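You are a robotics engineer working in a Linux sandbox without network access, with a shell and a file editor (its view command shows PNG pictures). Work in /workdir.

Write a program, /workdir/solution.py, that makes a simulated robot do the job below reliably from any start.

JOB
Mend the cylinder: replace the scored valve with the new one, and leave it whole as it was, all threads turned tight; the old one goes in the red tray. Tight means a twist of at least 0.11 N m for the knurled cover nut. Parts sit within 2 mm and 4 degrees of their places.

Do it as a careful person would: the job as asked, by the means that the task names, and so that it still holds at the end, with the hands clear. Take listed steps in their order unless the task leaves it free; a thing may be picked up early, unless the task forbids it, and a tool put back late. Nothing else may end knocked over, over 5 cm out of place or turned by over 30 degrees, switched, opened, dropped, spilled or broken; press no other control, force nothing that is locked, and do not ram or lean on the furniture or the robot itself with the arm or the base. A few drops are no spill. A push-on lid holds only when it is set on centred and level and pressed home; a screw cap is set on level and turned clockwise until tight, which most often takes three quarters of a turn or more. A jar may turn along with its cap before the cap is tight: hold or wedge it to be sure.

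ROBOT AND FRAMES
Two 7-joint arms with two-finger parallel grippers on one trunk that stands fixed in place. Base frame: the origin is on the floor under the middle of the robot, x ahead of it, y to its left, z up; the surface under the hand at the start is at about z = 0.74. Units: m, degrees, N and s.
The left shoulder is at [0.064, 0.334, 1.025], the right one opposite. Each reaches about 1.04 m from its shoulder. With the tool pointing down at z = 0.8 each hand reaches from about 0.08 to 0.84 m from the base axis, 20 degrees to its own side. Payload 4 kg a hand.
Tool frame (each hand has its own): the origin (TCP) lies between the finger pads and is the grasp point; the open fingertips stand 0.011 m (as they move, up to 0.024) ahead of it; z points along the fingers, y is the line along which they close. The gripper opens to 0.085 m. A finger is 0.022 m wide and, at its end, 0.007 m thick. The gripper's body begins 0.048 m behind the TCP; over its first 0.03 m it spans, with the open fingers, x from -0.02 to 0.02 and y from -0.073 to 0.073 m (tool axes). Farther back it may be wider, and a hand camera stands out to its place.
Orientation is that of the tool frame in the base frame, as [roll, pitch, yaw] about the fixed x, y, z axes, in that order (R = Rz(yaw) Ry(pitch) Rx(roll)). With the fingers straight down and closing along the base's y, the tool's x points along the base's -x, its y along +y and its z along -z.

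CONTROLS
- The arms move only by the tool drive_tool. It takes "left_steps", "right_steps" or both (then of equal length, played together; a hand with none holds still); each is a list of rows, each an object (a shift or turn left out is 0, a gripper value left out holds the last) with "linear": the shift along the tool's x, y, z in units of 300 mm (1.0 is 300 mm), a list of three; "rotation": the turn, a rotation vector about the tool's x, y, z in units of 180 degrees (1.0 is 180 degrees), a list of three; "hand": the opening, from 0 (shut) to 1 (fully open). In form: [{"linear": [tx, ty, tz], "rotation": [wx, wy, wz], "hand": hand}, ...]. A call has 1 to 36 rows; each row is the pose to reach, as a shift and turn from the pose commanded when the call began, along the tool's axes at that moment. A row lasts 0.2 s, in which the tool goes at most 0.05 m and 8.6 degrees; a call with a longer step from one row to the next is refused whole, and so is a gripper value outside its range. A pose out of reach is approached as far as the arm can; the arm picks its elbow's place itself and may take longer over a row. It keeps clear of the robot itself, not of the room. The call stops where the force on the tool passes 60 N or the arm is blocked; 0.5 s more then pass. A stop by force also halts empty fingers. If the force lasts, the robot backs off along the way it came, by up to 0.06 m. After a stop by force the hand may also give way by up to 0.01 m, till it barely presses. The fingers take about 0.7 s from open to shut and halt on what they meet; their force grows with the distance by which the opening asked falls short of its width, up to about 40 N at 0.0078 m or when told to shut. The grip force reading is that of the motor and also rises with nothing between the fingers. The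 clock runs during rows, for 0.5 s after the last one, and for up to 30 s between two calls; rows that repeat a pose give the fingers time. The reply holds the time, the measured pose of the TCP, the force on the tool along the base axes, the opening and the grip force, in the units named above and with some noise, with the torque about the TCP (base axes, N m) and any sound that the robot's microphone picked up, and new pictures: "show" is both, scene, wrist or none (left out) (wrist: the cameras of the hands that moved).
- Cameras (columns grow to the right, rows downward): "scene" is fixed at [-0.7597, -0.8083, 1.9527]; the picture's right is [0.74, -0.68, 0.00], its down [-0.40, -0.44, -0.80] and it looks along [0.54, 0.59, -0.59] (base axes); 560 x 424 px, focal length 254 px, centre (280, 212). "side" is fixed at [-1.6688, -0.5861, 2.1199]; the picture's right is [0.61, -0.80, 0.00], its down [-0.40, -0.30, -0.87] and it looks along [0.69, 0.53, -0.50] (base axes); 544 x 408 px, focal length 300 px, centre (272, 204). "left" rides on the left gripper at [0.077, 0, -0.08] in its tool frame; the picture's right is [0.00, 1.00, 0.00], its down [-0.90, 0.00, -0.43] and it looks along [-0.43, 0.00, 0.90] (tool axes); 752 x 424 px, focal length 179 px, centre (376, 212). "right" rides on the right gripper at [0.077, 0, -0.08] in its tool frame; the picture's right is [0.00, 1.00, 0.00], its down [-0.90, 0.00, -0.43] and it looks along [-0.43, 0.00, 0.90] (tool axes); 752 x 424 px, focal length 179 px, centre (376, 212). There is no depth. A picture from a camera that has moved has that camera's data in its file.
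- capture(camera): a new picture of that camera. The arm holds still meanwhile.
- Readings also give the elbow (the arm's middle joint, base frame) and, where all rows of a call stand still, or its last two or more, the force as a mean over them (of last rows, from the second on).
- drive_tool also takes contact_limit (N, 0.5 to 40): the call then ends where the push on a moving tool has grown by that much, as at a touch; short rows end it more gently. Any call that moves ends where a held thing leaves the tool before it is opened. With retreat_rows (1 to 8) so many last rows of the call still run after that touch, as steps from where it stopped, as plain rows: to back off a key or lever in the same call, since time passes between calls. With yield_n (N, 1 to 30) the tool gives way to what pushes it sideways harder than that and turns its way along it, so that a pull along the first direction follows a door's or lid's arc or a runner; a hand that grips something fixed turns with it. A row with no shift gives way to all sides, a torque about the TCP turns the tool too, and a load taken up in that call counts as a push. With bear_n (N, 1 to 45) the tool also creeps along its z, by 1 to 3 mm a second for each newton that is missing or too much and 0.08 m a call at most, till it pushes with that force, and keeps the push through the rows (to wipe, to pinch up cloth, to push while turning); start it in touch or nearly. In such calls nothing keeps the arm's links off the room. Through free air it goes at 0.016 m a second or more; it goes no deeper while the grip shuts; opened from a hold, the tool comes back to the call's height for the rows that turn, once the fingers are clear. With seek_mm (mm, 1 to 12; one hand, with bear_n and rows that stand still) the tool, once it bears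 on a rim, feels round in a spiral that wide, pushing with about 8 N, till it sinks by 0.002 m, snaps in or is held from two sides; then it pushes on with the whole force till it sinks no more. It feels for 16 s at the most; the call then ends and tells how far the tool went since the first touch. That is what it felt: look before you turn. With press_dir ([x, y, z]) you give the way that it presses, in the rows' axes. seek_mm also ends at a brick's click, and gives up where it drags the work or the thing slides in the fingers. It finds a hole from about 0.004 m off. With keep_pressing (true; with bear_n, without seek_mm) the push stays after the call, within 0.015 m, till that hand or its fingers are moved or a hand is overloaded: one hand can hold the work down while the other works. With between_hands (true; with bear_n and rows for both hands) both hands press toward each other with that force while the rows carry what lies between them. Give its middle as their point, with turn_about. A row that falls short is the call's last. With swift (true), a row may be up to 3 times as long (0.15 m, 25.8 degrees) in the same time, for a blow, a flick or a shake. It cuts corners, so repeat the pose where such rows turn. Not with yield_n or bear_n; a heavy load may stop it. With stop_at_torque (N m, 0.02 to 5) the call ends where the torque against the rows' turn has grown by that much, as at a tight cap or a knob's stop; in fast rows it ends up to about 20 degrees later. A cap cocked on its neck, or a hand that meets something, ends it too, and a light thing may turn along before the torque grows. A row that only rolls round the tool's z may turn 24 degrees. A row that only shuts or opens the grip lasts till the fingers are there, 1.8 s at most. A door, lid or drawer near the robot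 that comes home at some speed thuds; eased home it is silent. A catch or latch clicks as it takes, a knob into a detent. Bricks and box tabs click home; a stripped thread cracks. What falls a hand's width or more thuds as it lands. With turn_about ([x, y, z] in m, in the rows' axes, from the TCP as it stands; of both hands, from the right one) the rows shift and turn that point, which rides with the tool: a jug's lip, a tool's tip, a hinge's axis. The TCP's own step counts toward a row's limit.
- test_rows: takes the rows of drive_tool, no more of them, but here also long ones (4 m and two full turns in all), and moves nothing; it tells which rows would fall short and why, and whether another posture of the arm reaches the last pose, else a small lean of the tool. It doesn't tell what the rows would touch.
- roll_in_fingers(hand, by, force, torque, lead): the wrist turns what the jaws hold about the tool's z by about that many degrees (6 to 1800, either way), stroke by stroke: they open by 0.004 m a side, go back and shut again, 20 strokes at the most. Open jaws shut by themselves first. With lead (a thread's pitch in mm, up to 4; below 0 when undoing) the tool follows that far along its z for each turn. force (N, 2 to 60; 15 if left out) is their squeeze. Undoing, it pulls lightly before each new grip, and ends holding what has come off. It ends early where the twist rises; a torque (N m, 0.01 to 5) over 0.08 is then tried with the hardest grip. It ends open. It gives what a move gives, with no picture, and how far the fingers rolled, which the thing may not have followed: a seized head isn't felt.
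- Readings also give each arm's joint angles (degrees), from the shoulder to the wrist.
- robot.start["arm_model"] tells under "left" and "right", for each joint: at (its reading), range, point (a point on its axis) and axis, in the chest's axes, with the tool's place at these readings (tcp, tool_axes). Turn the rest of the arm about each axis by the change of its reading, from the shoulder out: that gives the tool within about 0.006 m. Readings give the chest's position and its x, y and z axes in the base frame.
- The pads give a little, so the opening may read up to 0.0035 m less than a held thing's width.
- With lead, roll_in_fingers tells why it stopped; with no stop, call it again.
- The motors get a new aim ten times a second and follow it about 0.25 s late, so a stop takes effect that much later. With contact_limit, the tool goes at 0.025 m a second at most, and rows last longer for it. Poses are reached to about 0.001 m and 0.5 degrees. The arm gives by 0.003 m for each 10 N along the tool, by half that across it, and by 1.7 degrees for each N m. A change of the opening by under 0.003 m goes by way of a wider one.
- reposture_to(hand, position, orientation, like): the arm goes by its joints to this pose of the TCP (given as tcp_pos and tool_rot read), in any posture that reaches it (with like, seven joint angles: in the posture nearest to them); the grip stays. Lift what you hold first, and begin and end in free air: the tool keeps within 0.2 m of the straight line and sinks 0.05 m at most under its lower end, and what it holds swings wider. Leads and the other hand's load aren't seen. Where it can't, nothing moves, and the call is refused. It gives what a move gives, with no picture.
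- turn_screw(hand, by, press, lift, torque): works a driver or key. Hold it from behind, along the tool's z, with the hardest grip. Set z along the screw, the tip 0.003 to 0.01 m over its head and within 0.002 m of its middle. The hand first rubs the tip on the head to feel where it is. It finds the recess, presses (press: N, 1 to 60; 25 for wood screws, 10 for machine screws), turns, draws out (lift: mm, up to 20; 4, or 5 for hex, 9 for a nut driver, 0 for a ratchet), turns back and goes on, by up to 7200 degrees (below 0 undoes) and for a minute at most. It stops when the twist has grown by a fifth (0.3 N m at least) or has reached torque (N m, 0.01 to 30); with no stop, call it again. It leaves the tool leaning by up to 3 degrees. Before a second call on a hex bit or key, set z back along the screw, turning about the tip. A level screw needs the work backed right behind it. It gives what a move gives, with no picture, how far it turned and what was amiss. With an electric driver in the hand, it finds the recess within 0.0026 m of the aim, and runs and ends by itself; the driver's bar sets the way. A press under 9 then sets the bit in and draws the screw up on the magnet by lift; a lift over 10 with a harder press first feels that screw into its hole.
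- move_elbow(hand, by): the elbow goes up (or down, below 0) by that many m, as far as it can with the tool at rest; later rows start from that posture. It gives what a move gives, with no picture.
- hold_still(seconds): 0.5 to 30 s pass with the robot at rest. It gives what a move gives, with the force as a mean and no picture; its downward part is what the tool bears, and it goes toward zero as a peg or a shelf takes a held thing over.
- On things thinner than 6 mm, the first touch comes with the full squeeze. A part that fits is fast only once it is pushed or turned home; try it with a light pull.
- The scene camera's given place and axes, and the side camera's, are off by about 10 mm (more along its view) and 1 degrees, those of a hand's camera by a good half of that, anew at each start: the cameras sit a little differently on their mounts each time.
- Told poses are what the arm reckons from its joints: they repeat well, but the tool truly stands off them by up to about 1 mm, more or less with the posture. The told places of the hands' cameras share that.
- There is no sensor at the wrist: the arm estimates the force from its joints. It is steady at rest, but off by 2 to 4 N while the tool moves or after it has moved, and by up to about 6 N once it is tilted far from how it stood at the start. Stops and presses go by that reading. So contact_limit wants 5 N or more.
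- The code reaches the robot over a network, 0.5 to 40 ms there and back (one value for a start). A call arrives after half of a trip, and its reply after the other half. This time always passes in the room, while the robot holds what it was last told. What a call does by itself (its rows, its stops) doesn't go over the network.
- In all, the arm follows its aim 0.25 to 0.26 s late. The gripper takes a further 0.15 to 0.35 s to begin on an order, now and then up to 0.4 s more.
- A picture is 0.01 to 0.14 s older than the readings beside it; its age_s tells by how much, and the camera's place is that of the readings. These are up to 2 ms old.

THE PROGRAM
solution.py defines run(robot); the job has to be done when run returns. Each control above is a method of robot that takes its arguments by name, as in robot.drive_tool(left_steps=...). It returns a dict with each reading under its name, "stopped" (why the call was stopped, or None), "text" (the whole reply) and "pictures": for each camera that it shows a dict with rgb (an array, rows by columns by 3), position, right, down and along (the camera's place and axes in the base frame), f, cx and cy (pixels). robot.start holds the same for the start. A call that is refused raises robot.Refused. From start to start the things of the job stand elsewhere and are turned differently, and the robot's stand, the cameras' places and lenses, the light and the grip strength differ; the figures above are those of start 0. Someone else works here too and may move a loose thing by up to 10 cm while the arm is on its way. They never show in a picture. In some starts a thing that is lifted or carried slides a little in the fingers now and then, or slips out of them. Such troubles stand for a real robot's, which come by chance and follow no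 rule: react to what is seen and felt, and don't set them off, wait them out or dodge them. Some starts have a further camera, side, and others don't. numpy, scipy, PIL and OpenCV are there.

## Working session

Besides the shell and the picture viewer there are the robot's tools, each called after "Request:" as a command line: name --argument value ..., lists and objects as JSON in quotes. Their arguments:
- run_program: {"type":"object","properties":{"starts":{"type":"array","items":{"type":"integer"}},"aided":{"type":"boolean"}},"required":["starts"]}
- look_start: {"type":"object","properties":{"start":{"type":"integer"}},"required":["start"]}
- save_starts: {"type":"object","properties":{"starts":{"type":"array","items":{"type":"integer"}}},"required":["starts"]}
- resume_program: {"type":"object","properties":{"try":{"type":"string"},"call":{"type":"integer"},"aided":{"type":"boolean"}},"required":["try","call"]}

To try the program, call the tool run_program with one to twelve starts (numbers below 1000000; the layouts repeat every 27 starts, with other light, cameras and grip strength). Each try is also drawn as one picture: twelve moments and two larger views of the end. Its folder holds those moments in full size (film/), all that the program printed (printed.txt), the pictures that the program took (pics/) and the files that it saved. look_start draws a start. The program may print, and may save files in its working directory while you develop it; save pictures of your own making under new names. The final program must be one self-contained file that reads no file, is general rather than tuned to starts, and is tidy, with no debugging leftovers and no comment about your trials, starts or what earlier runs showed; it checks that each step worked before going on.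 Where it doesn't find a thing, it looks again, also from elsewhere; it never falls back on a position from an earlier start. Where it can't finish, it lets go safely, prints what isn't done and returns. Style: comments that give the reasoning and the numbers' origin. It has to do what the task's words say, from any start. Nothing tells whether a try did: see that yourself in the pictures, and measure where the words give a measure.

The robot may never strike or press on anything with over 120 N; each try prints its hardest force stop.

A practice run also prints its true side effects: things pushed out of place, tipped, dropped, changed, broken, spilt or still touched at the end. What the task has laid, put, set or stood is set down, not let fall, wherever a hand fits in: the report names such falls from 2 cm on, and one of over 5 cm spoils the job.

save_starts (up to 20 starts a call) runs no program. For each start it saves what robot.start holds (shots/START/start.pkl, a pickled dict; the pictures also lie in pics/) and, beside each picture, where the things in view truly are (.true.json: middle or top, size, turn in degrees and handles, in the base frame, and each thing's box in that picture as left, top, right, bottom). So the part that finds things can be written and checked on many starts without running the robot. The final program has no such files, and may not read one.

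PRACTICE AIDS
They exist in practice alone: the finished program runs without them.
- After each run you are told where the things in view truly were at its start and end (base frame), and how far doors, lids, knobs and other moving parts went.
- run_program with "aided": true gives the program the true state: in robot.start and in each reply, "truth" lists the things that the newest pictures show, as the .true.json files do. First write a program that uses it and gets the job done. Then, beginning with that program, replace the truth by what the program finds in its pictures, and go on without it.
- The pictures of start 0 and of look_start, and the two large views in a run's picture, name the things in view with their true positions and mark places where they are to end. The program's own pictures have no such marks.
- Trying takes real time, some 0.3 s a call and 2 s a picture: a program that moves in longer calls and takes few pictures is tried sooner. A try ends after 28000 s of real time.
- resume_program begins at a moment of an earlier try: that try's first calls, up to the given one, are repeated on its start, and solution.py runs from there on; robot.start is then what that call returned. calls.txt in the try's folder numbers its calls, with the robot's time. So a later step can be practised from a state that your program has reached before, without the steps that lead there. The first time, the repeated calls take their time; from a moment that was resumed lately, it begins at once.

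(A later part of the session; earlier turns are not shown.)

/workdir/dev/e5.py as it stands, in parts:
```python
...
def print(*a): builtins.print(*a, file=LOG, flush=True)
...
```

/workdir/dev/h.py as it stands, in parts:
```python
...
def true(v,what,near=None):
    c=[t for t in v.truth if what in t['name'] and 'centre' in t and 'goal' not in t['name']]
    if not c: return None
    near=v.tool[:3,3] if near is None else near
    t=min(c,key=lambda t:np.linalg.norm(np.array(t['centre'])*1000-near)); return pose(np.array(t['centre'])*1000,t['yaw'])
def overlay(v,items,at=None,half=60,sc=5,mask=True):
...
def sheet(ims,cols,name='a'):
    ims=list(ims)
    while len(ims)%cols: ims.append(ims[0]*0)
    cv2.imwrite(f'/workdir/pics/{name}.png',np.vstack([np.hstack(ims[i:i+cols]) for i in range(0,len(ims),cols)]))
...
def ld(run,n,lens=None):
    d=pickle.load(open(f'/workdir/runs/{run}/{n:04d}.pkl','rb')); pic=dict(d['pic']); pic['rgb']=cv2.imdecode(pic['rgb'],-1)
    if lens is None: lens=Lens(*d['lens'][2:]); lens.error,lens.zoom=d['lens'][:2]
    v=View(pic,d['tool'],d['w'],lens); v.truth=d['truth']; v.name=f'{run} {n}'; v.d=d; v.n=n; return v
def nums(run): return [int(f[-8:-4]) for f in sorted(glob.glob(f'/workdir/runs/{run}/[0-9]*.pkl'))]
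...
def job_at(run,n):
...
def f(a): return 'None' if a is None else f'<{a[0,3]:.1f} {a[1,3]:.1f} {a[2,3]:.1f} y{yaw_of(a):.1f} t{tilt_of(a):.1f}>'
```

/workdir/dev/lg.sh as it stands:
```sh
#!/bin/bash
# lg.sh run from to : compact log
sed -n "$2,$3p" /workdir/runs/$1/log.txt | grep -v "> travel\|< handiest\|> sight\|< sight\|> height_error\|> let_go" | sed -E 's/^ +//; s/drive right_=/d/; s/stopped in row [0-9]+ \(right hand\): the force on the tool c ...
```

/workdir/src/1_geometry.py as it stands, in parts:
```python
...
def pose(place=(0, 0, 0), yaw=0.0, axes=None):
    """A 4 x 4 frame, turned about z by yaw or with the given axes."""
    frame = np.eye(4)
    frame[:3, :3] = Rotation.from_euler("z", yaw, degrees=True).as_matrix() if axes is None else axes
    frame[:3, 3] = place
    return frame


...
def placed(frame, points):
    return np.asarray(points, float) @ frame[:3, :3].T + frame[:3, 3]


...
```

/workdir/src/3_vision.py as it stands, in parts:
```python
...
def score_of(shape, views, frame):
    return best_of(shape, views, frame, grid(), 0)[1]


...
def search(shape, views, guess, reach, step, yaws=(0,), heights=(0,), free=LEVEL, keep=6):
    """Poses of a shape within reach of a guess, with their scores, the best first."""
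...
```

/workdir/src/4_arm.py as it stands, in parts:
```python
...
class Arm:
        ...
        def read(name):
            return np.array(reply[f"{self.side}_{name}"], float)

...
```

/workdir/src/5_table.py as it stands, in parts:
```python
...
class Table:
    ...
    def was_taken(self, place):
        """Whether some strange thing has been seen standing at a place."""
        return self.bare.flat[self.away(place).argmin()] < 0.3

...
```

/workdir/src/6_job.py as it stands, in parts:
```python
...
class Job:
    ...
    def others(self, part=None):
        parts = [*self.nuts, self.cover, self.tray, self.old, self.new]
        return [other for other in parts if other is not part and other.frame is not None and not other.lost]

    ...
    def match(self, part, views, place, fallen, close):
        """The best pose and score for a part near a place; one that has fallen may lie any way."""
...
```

```bash
cd /workdir && F='< match\|< look_from\|< search\|< likely\|> likely\|candidates\|< patches'; echo S8; dev/lg.sh 026_start8 329 700 200 | grep -v "$F" | awk '/> pick/{p=1} p' | head -24; echo S7; dev/lg.sh 026_start7 400 545 200 | grep -v "$F" | awk '/> pick/{p=1} /> recover/{p=0} p' | grep -v "contac=12" | cut -c1-190 | head -50
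```

```text
S8
> pick the cover
> aim_at the cover
#178 d5 [516.2,-459.8,905.3] [-179.9,-0.1,90] F [0.8,0.1,-1.7] Mz 0.04 w 85.1 0.1 j -19.4 95.6 E 252 -440 T steam [541,-463,753] -88 180
#179 d5 [536.8,-422.3,904.9] [179.9,0.1,72.1] F [-0.2,0,-3.1] Mz 0.12 w 85.1 0 j -14.7 75 E 269 -414 T steam [541,-463,753] -88 180
#180 d5 [536.9,-422.8,904.7] [179.9,20.8,72] F [1.4,-0.7,-4] Mz -0.18 w 85.1 0 j -5.8 57.5 E 308 -345 T steam [541,-463,753] -88 180
#181 d4 [536.4,-422.7,905.4] [179.9,35,71.8] F [0.1,0.9,-4.1] Mz -0.13 w 85.1 0.1 j -0.9 49.2 E 338 -299 T steam [541,-463,753] -88 180
#182 d5 contac=12 [536.4,-422.9,890.1] [179.9,35,71.8] F [1.2,0.1,-3.9] Mz -0.02 w 85.1 0.1 j -0.8 48.1 E 344 -298 T steam [541,-463,753] -88 180
#183 d5 contac=12 [537,-422.8,875.3] [179.9,35,71.8] F [1.7,1.3,-2.9] Mz 0.08 w 85.1 0.2 j -0.7 47 E 351 -297 T steam [541,-463,753] -88 180
#184 d5 contac=12 [536.5,-423.1,861] [179.9,35,71.8] F [2,0.2,-1.9] Mz -0.04 w 85.1 0.1 j -0.5 46 E 357 -295 T knurled [522,-425,746] -98 0
#185 d5 contac=12 [536.8,-422.8,845.9] [179.9,35,71.8] F [2.1,0.5,-1.8] Mz 0.05 w 85.1 0 j -0.3 45 E 364 -294 T knurled [522,-425,746] -98 0
#186 d5 contac=12 [536.4,-423.3,831.3] [179.9,35,71.8] F [1.3,2.1,-1.8] Mz 0.12 w 85.1 0.1 j -0.2 43.9 E 370 -293 T knurled [522,-425,746] -98 0
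#187 d5 contac=12 [536.1,-423,816.2] [-179.9,35.2,72.3] F [2,-0.1,-2.7] Mz -0.09 w 85.1 0.1 j 0.1 43.1 E 377 -290 T knurled [522,-425,746] -98 0
#188 d5 contac=12 [537,-422,805.6] [178.6,34.9,71.6] F [-0.6,0.8,5.8] Mz 0.21 w 85.1 0.2 j 0.5 41.1 E 379 -287 T knurled [522,-425,746] -98 0
#189 d5 contac=12 [537.6,-420.9,804.1] [177.8,34.7,71] F [0.6,2.9,-1.7] Mz 0.01 w 85.1 0.2 j 0.7 40.3 E 378 -285 TOUCHnow l T knurled [522,-425,746] -98 0
> pick the cover
> aim_at the cover
#190 d5 [538,-421,880] [178.1,34.7,71.1] F [1.7,-0.4,-3.6] Mz -0.28 w 85.1 0 j -0.4 46 E 344 -294 T steam [541,-463,753] -88 180
#191 d3 [538,-421.1,905.1] [178.1,34.7,71.1] F [2.1,0,-3.5] Mz -0.28 w 85.1 0 j -0.7 47.9 E 334 -297 T steam [541,-463,753] -88 180
#192 d5 [538.2,-421,904.8] [179.2,14.1,72.1] F [0.3,-1,-4.1] Mz -0.02 w 85.1 0.2 j -8.4 62.1 E 293 -366 T steam [541,-463,753] -88 180
#193 d4 [537.7,-421,904.8] [179.9,-0.1,72.4] F [-0.3,-0.3,-2.8] Mz 0.01 w 85.1 0 j -14.9 75.3 E 270 -414 T steam [541,-463,753] -88 180
#194 d23 [536.8,-422.6,904.8] [179.9,-0.1,-99.9] F [-0.3,0.7,-3.1] Mz -0.02 w 85.1 0 j 29.1 -73.1 E 293 -306 T steam [541,-463,753] -88 180
#195 d3 [536.8,-423.1,905.1] [179.9,-0.1,-107.9] F [-0.8,0,-1.7] Mz 0.1 w 85.1 0 j 31.2 -80 E 294 -301 T steam [541,-463,753] -88 180
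#196 d5 [536.6,-422.9,905.2] [-179.9,-21.1,-108] F [1.4,-0.8,-1.9] Mz -0.17 w 85.1 0 j 40.4 -97.2 E 310 -218 T steam [541,-463,753] -88 180
#197 move_ by=0.3 [536.2,-423.1,905.4] [-179.9,-21,-108] F [0.8,2.1,-4.6] Mz -0.07 w 85.1 0.1 j 24.8 -106.7 E 308 -264 T steam [541,-463,753] -88 180
S7
> pick the cover
> aim_at the cover
#178 d5 [483.7,-282.6,905.5] [179.9,0.1,89.9] F [-2.1,-0.2,-0.8] Mz 0.06 w 85.1 0.1 j -28.2 68.4 E 248 -380 T steam [493,-306,753] 39 180
#179 d9 [499.2,-301.6,904.9] [-179.7,0.2,38.9] F [-1.4,1.5,-0.9] Mz 0.04 w 85.1 0 j -14.5 27.8 E 252 -358 T steam [493,-306,753] 39 180
#182 d3 [498.9,-301,789.5] [180,-0.1,38.9] F [-1.2,-1.1,-0.6] Mz -0.05 w 85.1 0.1 j -11.1 24.4 E 322 -354 T steam [493,-306,753] 39 180
#183 d3 contac=8 [498,-301.7,788.2] [180,0,38.9] F [-0.2,-0.6,-0.8] Mz -0.06 w 85.1 0 j -11.1 24.4 E 322 -354 T steam [493,-306,753] 39 180
< aim_at = [<498.6 -301.4 765.1 y38.9 t180> 80.00]
> aim_at the cover
#184 d3 [499,-301,789.5] [180,-0.1,38.9] F [-1.1,-0.8,-1.3] Mz 0 w 85.1 0 j -11.1 24.4 E 322 -354 T steam [493,-306,753] 39 180
#185 d3 contac=8 [498.9,-301,789.4] [180,-0.1,38.9] F [-1.1,-1,-1.5] Mz 0.02 w 85.1 0.2 j -11.1 24.4 E 321 -354 T steam [493,-306,753] 39 180
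< aim_at = [<498.6 -301.4 765.1 y38.9 t180> 80.00]
#186 d9 contac=8 [500.4,-302.7,768.4] [179.3,-0.1,38.8] F [-1.1,-0.5,6.1] Mz 0.13 w 86.1 1.8 j -9.7 23.4 E 335 -348 T steam [493,-306,753] 39 179
#187 d1 [501,-302.8,771] [178.6,0.2,38.7] F [-2.1,-0.4,10.2] Mz 0.01 w 80.1 37.5 j -9 22.5 E 333 -345 T steam [495,-308,753] 39 178
#188 d8 contac=20 [498.8,-301.8,788.8] [179.9,0,38.7] F [-0.6,-0.4,-5.7] Mz -0.16 w 80.1 37.5 j -10.9 24.2 E 322 -353 T steam [492,-307,771] 39 178
#189 d1 [499,-301.7,789.1] [179.8,0,38.7] F [-1.2,-0.9,-1] Mz -0.07 w 85.1 0 j -10.9 24.2 E 322 -353 T steam [491,-306,753] 39 180
#190 d3 contac=20 [498.8,-301.8,788.7] [179.9,0.1,38.7] F [-1,-1,-0.8] Mz -0.01 w 85.1 0.1 j -10.9 24.2 E 322 -353 T steam [491,-306,753] 39 180
> pick the cover
> aim_at the cover
#216 d5 [482.2,-282.6,904.8] [-179.9,-0.2,90.1] F [-1.6,0.6,-0.8] Mz -0.09 w 85.1 0.1 j -28.8 68.7 E 247 -383 T steam [491,-306,753] 39 180
#217 d23 [512.3,-290.2,905.1] [-180,0,-80.9] F [-0.9,0.5,-1.2] Mz -0.04 w 85.1 0 j 15.8 -77.4 E 255 -281 T steam [491,-306,753] 39 180
#218 d7 [519.4,-291.4,904.8] [-179.9,0,-121.3] F [-0.6,0.7,-1.2] Mz 0 w 85.1 0.1 j 26.3 -111.9 E 259 -255 T steam [491,-306,753] 39 180
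#219 d5 [519.5,-291.3,905.6] [-179.8,-20.8,-121.4] F [-0.9,0.7,-2.8] Mz 0.11 w 85.1 0 j 31.9 -125.1 E 298 -186 T steam [491,-306,753] 39 180
#220 d4 [519.8,-290.9,904.5] [-179.8,-35.1,-121.3] F [-0.8,0.1,-2.9] Mz 0.08 w 85.1 0.1 j 33.9 -129 E 327 -143 T steam [491,-306,753] 39 180
#221 d3 contac=8 [519.9,-290.9,904.7] [-179.8,-35,-121.4] F [-1.2,0.2,-3.1] Mz 0.1 w 85.1 0 j 33.9 -129 E 327 -144 T steam [491,-306,753] 39 180
#230 d3 [519.2,-291.7,786.4] [179.8,-35,-121.1] F [-0.3,-0.3,-2.1] Mz 0.09 w 85.1 0 j 30.5 -132.4 E 365 -129 T steam [491,-306,753] 39 180
#231 d3 contac=8 [520,-291,786.4] [179.8,-35,-121.1] F [-0.9,-0.4,-2.9] Mz 0.15 w 85.1 0.1 j 30.5 -132.4 E 365 -129 T steam [491,-306,753] 39 180
< aim_at = [<512.3 -303 767.1 y-121.3 t145> 75.19]
> aim_at the cover
#232 d3 [520,-291,786.5] [179.8,-35,-121.1] F [-1.2,-0.4,-3] Mz 0.11 w 85.1 0.1 j 30.5 -132.4 E 365 -128 T steam [491,-306,753] 39 180
#233 d3 contac=8 [519.4,-291.5,787.4] [179.8,-35,-121.1] F [-0.8,-0.8,-3.9] Mz 0.03 w 85.1 0 j 30.5 -132.3 E 363 -129 T steam [491,-306,753] 39 180
< aim_at = [<512.3 -303 767.1 y-121.3 t145> 75.19]
#234 d5 contac=8 [516.1,-295.5,779.3] [-179.9,-35,-121.3] F [-0.2,0.6,-0.1] Mz 0.06 w 85.1 0.1 j 30.5 -132.5 E 365 -128 T steam [491,-305,754] 39 176
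#235 d5 contac=8 [512.8,-301.7,769.9] [-179.8,-35.1,-121.3] F [-2,0.2,-2.5] Mz 0.16 w 85.1 0.1 j 30.6 -132.5 E 367 -128 T steam [487,-303,757] 40 146
#236 d3 contac=8 [512.5,-301.6,768.5] [179.9,-35,-121.2] F [-1.7,1.9,1.4] Mz 0.14 w 85.1 0 j 30.4 -132.3 E 368 -129 T steam [487,-303,757] 40 146
#237 d1 [512.2,-297.7,780.5] [177.6,-34.5,-120.5] F [-5.7,6.5,25.6] Mz -0.24 w 47.3 27.9 j 29.8 -130.9 E 369 -135 T steam [501,-316,766] 52 130
#238 d5 contac=20 [514.8,-294.5,786.2] [178.7,-35,-120.8] F [-7.4,1.8,17.7] Mz 0.04 w 31.8 26.6 j 30.4 -131.6 E 366 -131 T steam [503,-319,773] 50 117
#239 d5 contac=20 [518.4,-288.9,793.9] [178.6,-35,-120.9] F [-4.1,3.8,15.1] Mz -0.06 w 10.5 24.9 j 30.5 -131.7 E 364 -131 T steam [507,-321,779] 55 97
#240 d4 contac=20 [519.3,-290.1,794.3] [178.3,-34.9,-121] F [-4.7,-0.8,3.7] Mz 0.03 w 5.9 29.4 j 30.5 -131.5 E 367 -132 T steam [509,-324,780] 58 92
```

```bash
cd /workdir && F='< match\|< look_from\|< search\|< likely\|> likely\|candidates\|< patches'; echo S4; dev/lg.sh 026_start4 524 1400 200 | grep -v "$F" | awk '/> pick/{p=1} /> recover/{p=0; print} /> look_for/{p=0;print} p' | grep "^>\|^< aim\|TOUCH\| d1 \|stopped" | grep -v "> aim_at\|> look_from" | cut -c1-190 | head -36; echo S6; dev/lg.sh 026_start6 1065 1153 220 | grep "< match\|patches\|> look_round" | head -9
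```

```text
S4
> recover the new valve
> look_for the new valve [V V V]
> pick the new valve
> pick the new valve
> pick the new valve
> pick the new valve
> pick the new valve
> pick the new valve
> pick the new valve
> pick the new valve
> pick the new valve
> pick the new valve
> pick the new valve
> pick the new valve
> pick the new valve
> pick the new valve
> pick the new valve
> pick the new valve
> pick the new valve
> pick the new valve
> pick the new valve
< aim_at = [<603.9 -396.9 787 y157.4 t160> 20.00]
< aim_at = [<603.9 -396.9 787 y157.4 t160> 20.00]
#407 d5 contac=8 [609.1,-399.3,800.1] [179.7,-20,157.9] F [1.7,-0.7,0.7] Mz -0.01 w 28.1 0.1 j -18.4 160.5 E 418 -443 TOUCHnow l T new [603,-397,760] -23 0
#408 d1 [609.1,-399.3,800.6] [179.7,-20,157.8] F [1.9,-0.4,0.5] Mz 0.01 w 28.1 0.1 j -18.4 160.4 E 418 -442 T new [603,-397,760] -23 0
> recover the new valve
> look_for the new valve [V V V]
> pick the new valve
> pick the new valve
> pick the new valve
< aim_at = [<603.9 -396.8 786.8 y157.6 t160> 20.00]
< aim_at = [<603.9 -396.8 786.8 y157.6 t160> 20.00]
#471 d5 contac=8 [609.2,-399,799.5] [-179.9,-20,157.8] F [1.8,-1,0.3] Mz 0.11 w 28.3 0 j -13.1 162.5 E 420 -429 TOUCHnow l T new [603,-397,760] -23 0
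#472 d1 [609.3,-399,799.9] [-179.9,-19.9,157.7] F [1.1,-0.8,0.4] Mz 0.06 w 28.3 0.1 j -13.1 162.5 E 420 -429 T new [603,-397,760] -23 0
> recover the new valve
> look_for the new valve [V V V]
S6
> look_round [573.3,-471.9,834]
< patches_of the new valve [V V V] [nut 1 nut 2 nut 3 ..7] = [[500.3,-365.7,746.4],[568.3,-405.7,748.4],[760.3,-449.7,740.4],[628.3,-437.7,834.4],[748.3,-357.7,740.4]]
< match the new valve [V V V] [500.3,-365.7,746.4] True False = [<504 -376 755.7 y99.1 t65> 0.22]
< match the new valve [V V V] [568.3,-405.7,748.4] True False = [None 0.00]
< match the new valve [V V V] [760.3,-449.7,740.4] True False = [<778 -460.9 760.6 y69.6 t145> 0.14]
< match the new valve [V V V] [628.3,-437.7,834.4] True False = [<623.8 -436.4 853.2 y-90 t108> 0.18]
< match the new valve [V V V] [748.3,-357.7,740.4] True False = [<746.3 -377.6 770.2 y-176.8 t145> 0.16]
< match the new valve [V V V] [574.3,-439.7,815.4] True False = [<596.7 -451.1 841.6 y2.2 t145> 0.25]
< match the new valve [V V V] [574.3,-439.7,827.4] True False = [<586.1 -438.7 844.3 y177.1 t108> 0.23]
```

```bash
cd /workdir && F='< match\|< look_from\|< search\|< likely\|> likely\|candidates\|< patches'; echo S11; dev/lg.sh 026_start11 917 1600 200 | grep -v "$F" | awk '/< aim_at/{n++; if(n%2==0){p=1}} /> recover/{p=0;n=0} /> pick/{p=0;n=0} p' | sed -E 's/ j -?[0-9.]+ -?[0-9.]+ E -?[0-9]+ -?[0-9]+//; s/ Mz [-0-9.]+//' | cut -c1-150 | head -42; cat dev/h.py | head -60
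```

```text
S11
< aim_at = [<537.9 -463.2 856.7 y61.4 t160> 0.00]
#398 d5 contac=8 [535.1,-467.2,869.4] [179.9,-20,61.5] F [-0.3,4.8,-0.6] w 7.7 0.1 T new [552,-459,822] -98 180
#399 d5 contac=8 [537.5,-464.1,859.3] [-179.7,-20.2,61.3] F [-1.7,3.4,-2.1] w 7.7 0 T new [552,-459,822] -98 180
#400 d3 contac=8 [537.9,-463.3,858] [-179.8,-20.2,61.3] F [-1.5,2.1,-0.5] w 7.7 0.4 T new [552,-458,822] -98 180
#401 d1 [537.7,-463.5,857.9] [-179.9,-20.1,61.3] F [-0.4,3.6,1.4] w 0 33.7 T new [551,-457,822] -99 180
#402 d1 [538,-464.1,857.5] [180,-20.1,61.3] F [0.1,0.7,-0.4] w 7.9 0.4 T new [550,-458,822] -100 180
#403 d5 contac=20 [535.1,-467.3,869.6] [-179.9,-20.1,61.3] F [0.8,3.5,-3.4] w 7.9 0.1 T new [550,-458,822] -100 180
#404 d4 contac=20 [534.4,-470,878.4] [-179.9,-20.1,61.3] F [-0.2,4.8,-2.2] w 7.9 0 T new [550,-458,822] -100 180
< aim_at = [<535.8 -461.7 856.4 y-120.9 t160> 0.00]
#435 d5 contac=8 [533.4,-465.3,867.5] [-179.7,19.8,-120.9] F [-0.6,2.6,-0.7] w 7.3 0.1 T new [550,-458,822] -100 180
#436 d5 contac=8 [535.5,-462.3,857.6] [179.9,19.9,-121] F [-1.7,1.8,2.6] w 7.3 0 T new [550,-458,822] -100 180
#437 d1 [536.2,-462.6,857.8] [180,19.9,-121] F [-1.6,3.8,2.8] w 0 34.3 T new [550,-458,822] -100 180
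#438 d1 [535.6,-462,858.1] [-179.9,19.8,-121] F [-1.6,3.8,6.2] w 7.9 0 T new [553,-459,822] -99 180
#439 d5 contac=20 [533.5,-465.4,869.4] [-180,20.3,-121] F [-1.8,3.7,-1.7] w 7.9 0.1 T new [553,-459,822] -99 180
#440 d4 contac=20 [531.6,-468.9,878] [-180,20.3,-121] F [-1.9,2.1,-2.3] w 7.9 0.1 T new [553,-459,822] -99 180
< aim_at = [<551.4 -466.1 855.7 y-79.8 t160> 28.18]
#465 d5 contac=8 [551.9,-470.6,868.6] [179.9,20,-79.8] F [-2.1,3.2,1.2] w 36.3 0 T new [553,-459,822] -99 180
#466 d5 contac=8 [551.5,-467.5,859.1] [179.9,20,-79.8] F [-0.6,4.6,1.1] w 36.3 0.1 T new [553,-459,822] -99 180
#467 d3 contac=8 [551.4,-466.6,855.9] [179.9,20,-79.8] F [-2.6,1.8,1.5] w 36.3 0.1 T new [553,-459,822] -99 180
#468 d1 [552,-466.8,857.7] [-179.9,19.9,-79.7] F [-0.8,5.4,3.9] w 0 33.8 T new [548,-458,822] -99 180
#469 d1 [551.5,-466.1,856.2] [-179.9,19.9,-79.7] F [-2,5,2.1] w 36.1 0 T new [556,-457,823] -94 171
#470 d5 contac=20 [551.7,-470.9,868.5] [-179.9,19.9,-79.7] F [-1.3,3.1,-2.8] w 36.1 0.1 T new [555,-457,822] -94 180
#471 d4 contac=20 [552.3,-473.5,877] [-179.9,19.9,-79.7] F [-0.3,3.3,-2.6] w 36.1 0 T new [555,-457,822] -94 180
< aim_at = [<551.7 -456.3 854.7 y105.5 t160> 28.40]
#501 d5 contac=8 [552.6,-461.1,867.6] [-180,-20.4,105.2] F [-1,2.7,-0.2] w 36.3 0 T new [555,-457,822] -94 180
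#502 d5 contac=8 [552.1,-457.8,857.8] [179.9,-20,105.8] F [-2.1,1.3,-0.2] w 36.3 0 T new [555,-457,822] -94 180
#503 d3 contac=8 [552.3,-456.5,855.1] [179.8,-20,105.8] F [0,3.1,-0.4] w 36.7 0.2 T new [555,-457,822] -94 180
#504 d1 [545.7,-457.8,862.3] [-179,-19.9,105.1] F [-13.5,3.3,15.2] w 0 34.1 T new [558,-455,824] -90 167
#505 d1 [546.4,-457.9,861.7] [-179,-19.9,105.1] F [-3.2,4.5,1.3] w 36.7 0.1 T new [555,-456,822] -89 180
#506 d5 contac=20 [557.4,-461,865.4] [179.6,-20.1,105.6] F [-1.3,5.1,-1.9] w 36.7 0.1 T new [555,-456,822] -89 180
#507 d5 contac=20 [554.2,-464.3,877.9] [179.6,-20.1,105.6] F [-0.7,4.5,-2.2] w 36.7 0.1 T new [555,-456,822] -89 180
< aim_at = [<551.6 -456.3 854.1 y110 t160> 28.23]
#534 d5 contac=8 [552.9,-460.7,866.9] [-180,-20.1,110.1] F [-1.1,3.1,0.8] w 36.3 0 T new [555,-456,822] -89 180
#535 d5 contac=8 [552.1,-456.7,857.6] [-180,-20.1,110.1] F [0.1,3.3,0] w 36.3 0.1 T new [555,-456,822] -89 180
#536 d3 contac=8 [552,-456.2,854.7] [179.9,-20,109.6] F [2.1,5.1,0.3] w 36.3 0.1 T new [554,-456,822] -89 180
#537 d1 [551.2,-457.8,857.7] [-180,-19.9,109.5] F [-5,0.1,10.6] w 0 33.6 T new [555,-456,822] -89 180
#538 d1 [551.1,-457.8,857.7] [-180,-19.9,109.5] F [-1.1,1.3,1.6] w 36.1 0 T new [556,-456,822] -89 180
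#539 d5 contac=20 [553.8,-460.1,865.7] [-180,-19.9,110] F [-1,4.3,-2.3] w 36.1 0 T new [556,-456,822] -89 180
#540 d5 contac=20 [554.4,-463.7,876.6] [-180,-19.9,110] F [-0.8,2.6,-1.8] w 36.1 0.1 T new [556,-456,822] -89 180
< aim_at = [<550.3 -447.3 859.4 y69.6 t160> 28.79]
#569 d5 contac=8 [551.9,-443.7,871.2] [-179.8,20.2,69.5] F [0.8,2.7,0.6] w 36.7 0 T new [556,-456,822] -89 180
#570 d5 contac=8 [550.9,-446.3,862.1] [-179.8,20.2,69.5] F [0.5,3,0.9] w 36.7 0 T new [556,-456,822] -89 180
import glob,pickle,time,sys
for f in sorted(glob.glob('/workdir/src/[1-9]*.py')): exec(compile(open(f).read(),f,'exec'))
Lens.__init__.__defaults__=((77,0,-80),)
np.set_printoptions(suppress=True,linewidth=200,precision=2)
STARTS=[1,2,3,4,5,6,7,8,10,11,16,24]
def load(s,name,lens,run='011'):
    f=glob.glob(f'/workdir/runs/{run}_start{s}/*_{name}.pkl')
    if not f: return None
    d=pickle.load(open(sorted(f)[-1],'rb')); v=View(d['pic'],pose(d['p']*1000,axes=d['R']),d['w']*1000,lens); v.truth=d['truth']; v.name=f'{s} {name}'; return v
def start_view(s,lens):
    d=pickle.load(open(f'/workdir/shots/{s}/start.pkl','rb'))
    v=View(d['pictures']['right'],pose(np.array(d['right_tcp_pos'])*1000,axes=Rotation.from_euler('xyz',d['right_tool_rot'],degrees=True).as_matrix()),85,lens)
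    import json; v.truth=json.load(open(glob.glob(f'/workdir/shots/{s}/pics/*right*.true.json')[0])); v.name=f'{s} start'
    if isinstance(v.truth,dict): v.truth=v.truth.get('things')
    return v
def true(v,what,near=None):
    c=[t for t in v.truth if what in t['name'] and 'centre' in t and 'goal' not in t['name']]
    if not c: return None
    near=v.tool[:3,3] if near is None else near
    t=min(c,key=lambda t:np.linalg.norm(np.array(t['centre'])*1000-near)); return pose(np.array(t['centre'])*1000,t['yaw'])
def overlay(v,items,at=None,half=60,sc=5,mask=True):
    u=v.project((items[0][1] if at is None else at)[:3,3]).round()
    im=cv2.getRectSubPix(np.ascontiguousarray(v.rgb[...,::-1]),(2*half+1,2*half+1),tuple(u)); im=cv2.resize(im,None,fx=sc,fy=sc,interpolation=cv2.INTER_CUBIC); im=(255*(im/255.)**.7).astype(np.uint8)
    if mask:
        m=cv2.resize(cv2.getRectSubPix(v.clear,(2*half+1,2*half+1),tuple(u)),None,fx=sc,fy=sc); im[(m>.3)&(m<.7)]=(255,0,255)
    for (sh,T),col in zip(items,[(255,255,0),(0,255,0),(0,0,255)]*9):
        if sh is None: continue
        for q in v.project(placed(T,sh.outline(T,v)[0])): cv2.circle(im,tuple(int(a) for a in (q-u+half+.5)*sc),1,col,-1)
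    cv2.putText(im,v.name,(3,14),0,.5,(0,255,0),1); return im
def sheet(ims,cols,name='a'):
    ims=list(ims)
    while len(ims)%cols: ims.append(ims[0]*0)
    cv2.imwrite(f'/workdir/pics/{name}.png',np.vstack([np.hstack(ims[i:i+cols]) for i in range(0,len(ims),cols)]))
def cal(s):
    e,z,T=pickle.load(open('/workdir/dev/cal.pkl','rb'))[s]; lens=Lens(); lens.error,lens.zoom=e,z; return lens,T
def tune(make,a,groups,fixed=()):
    a=np.array(a,float)
    for st in (.6,.4,.2,.1):
        sh=make(a); groups=[(V,fit(sh,V,T,step=1)[0]) for V,T in groups]
        def tot(a):
            sh=make(a); b,n=sum(v.agreement(sh,T,np.eye(4)[None]) for V,T in groups for v in V); return (b/n)[0]
        cur=tot(a)
        for i in range(len(a)):
            if i in fixed: continue
            for d in (-st,st):
                while True:
                    b=a.copy(); b[i]+=d; q=tot(b)
                    if q>cur: a,cur=b,q
                    else: break
        print(a,cur)
    return make(a),groups
def plan(v,T,z,half,res):
    g=np.arange(-half,half,res)+res/2; X,Y=np.meshgrid(g,-g)
    uv=v.project(placed(T,np.dstack([X,Y,X*0+z]))).astype(np.float32)
    im=cv2.remap(np.ascontiguousarray(v.rgb[...,::-1]),uv[...,0],uv[...,1],cv2.INTER_CUBIC); im=(255*(im/255.)**.6).astype(np.uint8)
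    st=10 if half>40 else 5
    for a in range(-half,half+1,st):
        for b in range(-half,half+1,st): cv2.drawMarker(im,(int((a+half)/res),int((half-b)/res)),(255,255,0) if a%50 or b%50 else (0,0,255),0,5 if a%50 or b%50 else 11,1)
    return im
def ld(run,n,lens=None):
```

```bash
cd /workdir && F='< match\|< look_from\|< search\|< likely\|> likely\|candidates\|< patches'; for a in "1 679 875" "9 672 908" "9 1232 1370" "10 1181 1870" "0 372 1591"; do set -- $a; echo S$1; dev/lg.sh 026_start$1 $2 $3 200 | grep -v "$F" | awk '/< aim_at/{n++; if(n%2==0){p=1; print}} /> recover/{p=0;n=0} /> pick/{p=0;n=0} p&&/ d1 /{print; p=0}' | sed -E 's/ j -?[0-9.]+ -?[0-9.]+ E -?[0-9]+ -?[0-9]+//; s/ Mz [-0-9.]+//' | cut -c1-150 ; done; sed -n 60,80p dev/h.py; cat dev/u11.py | head -30
```

```text
S1
< aim_at = [<602.4 -524.1 860.8 y2.5 t180> 34.00]
#332 d1 [603.4,-524.4,861.4] [-180,0.1,2.4] F [0.8,0.2,2.7] w 31.9 23.9 T new [602,-519,826] 92 123
S9
< aim_at = [<543.2 -450.7 851.7 y-128.3 t144.4> 20.00]
#330 d1 [542.8,-447.7,856.6] [-148.6,-18.1,-128.3] F [-1.2,-2,1] w 19.9 30.3 T new [548,-471,829] -120 27
< aim_at = [<426.3 -344.7 773.9 y-90.3 t180> 20.00]
#368 d1 [426,-344.8,774.1] [-180,0.3,-90.3] F [1.8,-1.8,2.7] w 19.9 30.1 T new [426,-348,750] -91 0
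< aim_at = [<449.8 -373 773.9 y-89.6 t180> 20.00]
#390 d1 [450,-372.6,773.4] [-179.8,0.2,-89.7] F [2,-1.5,1] w 19.9 29.3 T new [450,-376,750] -90 0
S9
< aim_at = [<551.8 -461 860.6 y3.4 t180> 43.06]
#531 d1 [551.5,-460.8,860.8] [-179.8,-0.2,3.3] F [0.5,-0.7,1.7] w 32.4 30 T new [551,-467,825] -90 110
S10
< aim_at = [<523.1 -546.6 832.2 y-3.5 t145> 0.00]
#706 d1 [522.7,-546.7,832.2] [180,-35.1,-3.6] F [-3,-1.4,0.5] w 0 28.3 T scored [549,-463,822] 92 180
< aim_at = [<532.5 -553.6 832.8 y-162.8 t160> 11.43]
#833 d1 [531.8,-553.3,832.4] [179.9,19.9,-163.1] F [-2.8,-0.3,-1.4] w 0 29.3 T scored [549,-463,822] 92 180
< aim_at = [<549.5 -467.7 852.6 y3.4 t180> 34.38]
#870 d1 [549.6,-467.6,853.3] [179.9,-0.1,3.2] F [-2.1,0.9,2.2] w 31.9 37.2 T scored [549,-462,822] 93 180
S0
< aim_at = [<512 -562.6 797.7 y71.1 t145> 0.22]
#314 d1 [512.1,-562.2,797.4] [-179.9,-34.7,70.9] F [-0.1,0.1,1.3] w 0 32.2 T scored [549,-481,835] -94 50
< aim_at = [<561 -550 774.1 y-92.4 t160> 32.00]
#481 d1 [550.5,-549.7,775.1] [179.2,20.7,-91.7] F [-20.3,2.8,8] w 8.5 39.5 T scored [549,-481,835] -94 50
< aim_at = [<549.7 -479 873.7 y-93.2 t180> 20.00]
#627 d1 [549.4,-478.9,873.4] [-179.8,-0.2,-93.6] F [0,-0.5,-0.2] w 20.1 39.1 T scored [549,-481,835] -94 49
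def ld(run,n,lens=None):
    d=pickle.load(open(f'/workdir/runs/{run}/{n:04d}.pkl','rb')); pic=dict(d['pic']); pic['rgb']=cv2.imdecode(pic['rgb'],-1)
    if lens is None: lens=Lens(*d['lens'][2:]); lens.error,lens.zoom=d['lens'][:2]
    v=View(pic,d['tool'],d['w'],lens); v.truth=d['truth']; v.name=f'{run} {n}'; v.d=d; v.n=n; return v
def nums(run): return [int(f[-8:-4]) for f in sorted(glob.glob(f'/workdir/runs/{run}/[0-9]*.pkl'))]
def surveyed(run):
    N=nums(run); last=ld(run,N[8]); return [ld(run,n,last.lens) for n in N[:8]],last.d['cyl']
class FakeArm: joints=np.zeros(7); load=None
def job_at(run,n):
    V,C=surveyed(run); d=ld(run,n).d; j=Job.__new__(Job); j.arm=FakeArm(); j.cylinder=C
    j.nuts=[Nut(f'nut {i+1}') for i in range(4)]; j.cover,j.tray,j.old,j.new=Cover('the cover'),Tray('the red tray'),ScoredValve('the scored valve'),Valve('the new valve')
    for p in [*j.nuts,j.cover,j.tray,j.old,j.new]: p.frame,p.fitted=d['parts'].get(p.name,(None,False))
    for nut, stud in zip(j.nuts, STUDS): nut.home = C @ shift(*stud, COVER_TOP)
    j.cover.home = C @ shift(z=RIM); j.old.home = j.new.home = C @ shift(VALVE_SEAT, 0, CHEST_FLOOR)
    j.table=Table(C,V); j.V=V; j.hold=d['hold']; j.awkward=0
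    j.table.learn(V,j.others())
    return j
def f(a): return 'None' if a is None else f'<{a[0,3]:.1f} {a[1,3]:.1f} {a[2,3]:.1f} y{yaw_of(a):.1f} t{tilt_of(a):.1f}>'
exec(open('dev/h.py').read())
ims=[]
for s in STARTS:
    t0=time.time(); l0,C0=cal(s); lens=Lens(); V=[start_view(s,lens)]+[load(s,n,lens) for n in ('survey0','survey1','survey2','cal1','cal2','cal3','cal4','cal5')]
    C=search(CYLINDER,V[:1],pose((520,-400,740)),300,6,yaws=range(0,180,15),keep=12,free=UPRIGHT)[0][0]; C[2,3]=740
    S=[(v,*m) for v in V[1:] for m in sight_marks(v,C)]; C=calibrate(lens,S,C)
    q=[score_of(CYLINDER,V,C@turn(z=a)) for a in (0,180)]; C=C@turn(z=180*np.argmax(q))
    tb=Table(C,V); new,tray=Valve('new'),Tray('tray'); out=[]
    for p,w in((new,'new valve'),(tray,'red tray')):
        g=tb.patches_of(p,V,[Cover('c',C@shift(z=94))]); T=[t for t in (true(v,w) for v in V) if t is not None][0]; T[2,3]=740; out+=[len(g),(g[0]-T[:3,3]).round()]; p.frame=T
    for v in V: tb.learn(v,[new,tray])
    P=[new,tray]
    for k in range(5):
        p=Nut('n') if k<4 else Cover('c'); p.frame=pose(tb.free_place(P,p.shape.radius+(32 if k<4 else 18),C[:3,3]),90); P.append(p)
    H=tb.heights(P)
    print(s,relative(C0,C)[:2,3],np.round(q,2),len(S),*out,round(time.time()-t0))
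    im=cv2.applyColorMap(np.clip(np.sqrt(H)*18,0,255).astype(np.uint8),cv2.COLORMAP_TURBO)[::-1,::-1]; ims.append(cv2.resize(im,None,fx=2,fy=2,interpolation=0))
sheet(ims,4)
```

```bash
cd /workdir && cat > dev/x1.py <<'EOF'
exec(open('/workdir/dev/h.py').read())
import re
cv2.setNumThreads(1)
for case in sys.argv[1:]:
    s,a,b=map(int,case.split(',')); run=f'026_start{s}'; L=open(f'/workdir/runs/{run}/log.txt').read().split('\n')[a:b]; caps=[]; j=None; k=0
    for l in L:
        if ' capture' in l: caps.append(int(l.split()[0][1:]))
        m=re.search(r'< match (.*) \[V V V\] (\[.*?\]) True True = (.*)',l)
        if m and 'None' not in m[3] and k<5:
            k+=1; j=j or job_at(run,caps[-1]); p=[q for q in j.others() if q.name==m[1]][0]
            V=[ld(run,n) for n in caps[-3:]]; fr,sc=j.match(p,V,np.array(eval(m[2])),True,True)
            if fr is None: continue
            key={'the cover':'steam chest cover','the scored valve':'scored','the new valve':'new'}[p.name]
            t=[x for x in (true(v,key) for v in V) if x is not None]; ok=bool(t) and np.linalg.norm(t[0][:3,3]-placed(fr,p.shape.middle))<8
            each=np.array([score_of(p.shape,[v],fr) for v in j.V])
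            print(s,p.name[4:9],f(fr),round(float(sc),2),'TRUE ' if ok else 'false','before',round(each.mean(),2),'top3',round(np.sort(each)[-3:].mean(),2),'taken',j.table.was_taken(fr[:3,3]),flush=True)
EOF
export OMP_NUM_THREADS=1; time (python dev/x1.py 0,372,745 10,1181,1428 7,544,915 1,679,875 9,672,908 9,1232,1370 > /tmp/a.txt & python dev/x1.py 21,363,837 15,779,1200 6,1065,1300 11,339,765 1,1432,1799 4,524,848 3,330,579 > /tmp/b.txt; wait); cat /tmp/a.txt /tmp/b.txt
```

```text
0 score <531.4 -556.8 782.9 y-81.8 t106.8> 0.29 false before 0.07 top3 0.16 taken False
0 score <566.7 -545.3 777.5 y91.3 t141.2> 0.28 false before 0.06 top3 0.14 taken False
0 score <550.2 -484.3 826.7 y-96.8 t43.7> 0.3 TRUE  before 0.04 top3 0.07 taken False
0 score <527.4 -544.2 777.5 y-178.9 t175.5> 0.32 false before 0.08 top3 0.21 taken False
0 score <561.0 -457.4 839.6 y-88.9 t147.8> 0.25 false before -0.03 top3 0.0 taken False
10 score <547.8 -467.0 832.6 y90.5 t170.8> 0.31 TRUE  before 0.02 top3 0.03 taken False
10 score <570.9 -540.6 771.6 y4.6 t160.6> 0.24 false before 0.08 top3 0.17 taken False
10 score <549.5 -472.1 835.0 y-87.3 t165.7> 0.26 false before 0.02 top3 0.06 taken False
10 score <551.2 -538.1 794.1 y-1.3 t96.8> 0.39 false before 0.11 top3 0.23 taken False
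7 cover <529.8 -135.3 763.5 y0.7 t175.1> 0.42 false before 0.17 top3 0.28 taken True
7 cover <685.1 -131.8 764.4 y-178.8 t159.6> 0.39 false before 0.08 top3 0.23 taken False
7 cover <529.8 -134.1 765.1 y1.2 t173.2> 0.41 false before 0.22 top3 0.35 taken True
7 cover <556.9 -462.8 857.3 y-91.4 t170.5> 0.28 false before 0.08 top3 0.2 taken False
7 cover <535.5 -471.0 855.4 y0.3 t177.6> 0.25 false before -0.04 top3 0.0 taken False
1 new v <610.7 -521.2 831.3 y93.0 t123.2> 0.41 TRUE  before -0.02 top3 0.01 taken False
9 new v <553.0 -470.0 820.5 y-118.1 t29.4> 0.46 TRUE  before 0.01 top3 0.03 taken False
9 new v <561.1 -459.3 828.8 y-87.8 t109.2> 0.45 TRUE  before -0.01 top3 0.03 taken False
21 score <572.4 -544.3 774.7 y0.4 t159.1> 0.3 false before 0.08 top3 0.19 taken False
21 score <506.8 -180.5 763.1 y-175.3 t105.7> 0.18 false before 0.05 top3 0.09 taken True
21 score <515.4 -484.1 833.9 y-92.5 t0.0> 0.33 TRUE  before 0.0 top3 0.04 taken False
21 score <570.8 -542.6 773.6 y9.8 t155.6> 0.31 false before 0.08 top3 0.21 taken False
21 score <529.3 -556.9 790.1 y-60.5 t98.1> 0.28 false before 0.07 top3 0.16 taken False
15 score <525.8 -182.7 764.2 y-179.0 t95.3> 0.22 false before 0.04 top3 0.08 taken True
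15 score <546.0 -482.8 828.3 y178.9 t106.4> 0.23 false before 0.03 top3 0.04 taken False
15 score <530.1 -544.8 784.5 y86.0 t144.1> 0.25 false before 0.07 top3 0.15 taken False
15 score <551.4 -468.1 828.8 y90.0 t175.5> 0.31 false before 0.03 top3 0.06 taken False
15 score <555.8 -454.8 842.4 y179.4 t150.8> 0.29 false before -0.02 top3 0.02 taken False
6 new v <602.3 -456.8 837.8 y-90.5 t156.8> 0.27 false before 0.01 top3 0.03 taken False
6 new v <591.7 -449.4 832.8 y-0.5 t166.7> 0.31 false before 0.01 top3 0.03 taken False
11 cover <550.5 -468.9 834.6 y-89.8 t0.0> 0.48 TRUE  before 0.38 top3 0.44 taken False
11 cover <665.5 -520.4 756.1 y79.8 t0.0> 0.28 false before 0.27 top3 0.34 taken False
11 cover <554.6 -456.6 853.9 y-90.1 t155.9> 0.25 false before 0.13 top3 0.21 taken False
11 cover <686.1 -131.3 785.3 y-178.1 t152.6> 0.37 false before 0.0 top3 0.03 taken False
11 cover <530.6 -132.9 763.7 y1.3 t170.4> 0.44 false before 0.19 top3 0.32 taken True
1 cover <492.2 -545.1 755.5 y-79.0 t0.0> 0.34 false before 0.23 top3 0.31 taken False
1 cover <732.6 -171.1 795.6 y87.2 t152.9> 0.36 false before 0.03 top3 0.09 taken False
1 cover <609.3 -515.2 867.3 y-91.0 t174.5> 0.27 false before 0.03 top3 0.08 taken False
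1 cover <587.3 -174.8 772.1 y-90.0 t176.2> 0.42 false before 0.27 top3 0.41 taken True
1 cover <579.8 -184.7 764.2 y0.6 t171.9> 0.43 false before 0.15 top3 0.3 taken True
4 new v <600.1 -395.3 750.8 y-22.6 t0.0> 0.37 TRUE  before -0.0 top3 0.04 taken False
3 cover <537.5 -483.2 841.7 y-89.2 t17.1> 0.62 TRUE  before -0.02 top3 0.03 taken False
real	4m12.177s
user	7m5.923s
sys	0m0.812s
```

```bash
cd /workdir && sed -n 1065,1400p runs/026_start6/log.txt | grep "patches\|capture\|True True" | sed -E 's/^ +//; s/\[nut 1.*7\]//; s/ T .*//' | cut -c1-230 | head -24 | tr '\n' ' '; cat > dev/x2.py <<'EOF'
exec(open('/workdir/dev/h.py').read())
run='026_start6'; N=[n for n in nums(run) if n>=440][:3]; V=[ld(run,n) for n in N]
at=pose((480,-421,750)); ims=[overlay(v,[(None,at)],half=50,sc=4,mask=True) for v in V]
run='026_start15'; N=[n for n in nums(run) if n>=330][:3]; V=[ld(run,n) for n in N]
at=pose((495,-506,766)); ims+=[overlay(v,[(None,at)],half=50,sc=4,mask=True) for v in V]
sheet(ims,3)
EOF
python dev/x2.py
```

```text
#440 capture  #443 capture  #446 capture  < patches_of the new valve [V V V]  = [[500.3, -365.7, 746.4], [568.3, -405.7, 748.4], [760.3, -449.7, 740.4], [628.3, -437.7, 834.4], [748.3, -357.7, 740.4]] (0.1s) #451 capture  #453 capture  #455 capture  < match the new valve [V V V] [596.8, -446.6, 815.7] True True = [<602.2 -456.9 837.6 y-90.0 t156.8> 0.27] (14.5s) #468 capture  #471 capture  #475 capture  < patches_of the new valve [V V V]  = [[508.3, -349.7, 746.4], [600.3, -381.7, 740.4], [552.3, -389.7, 740.4], [552.3, -429.7, 748.4], [748.3, -349.7, 740.4], (0.1s) #478 capture  #482 capture  #486 capture  < match the new valve [V V V] [611.2, -453.3, 808.6] True True = [None 0.00] (13.7s) #490 capture  #492 capture  #495 capture  < match the new valve [V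 V V] [571.8, -461.2, 814.0] True True = [<591.7 -449.3 832.8 y-0.6 t166.6> 0.31] (13.9s) #512 capture  #515 capture  #518 capture  < patches_of the new valve [V V V]  = [[500.3, -357.7, 746.4], [568.3, -389.7, 740.4], [564.3, -449.7, 834.4]] (0.1s) 
```

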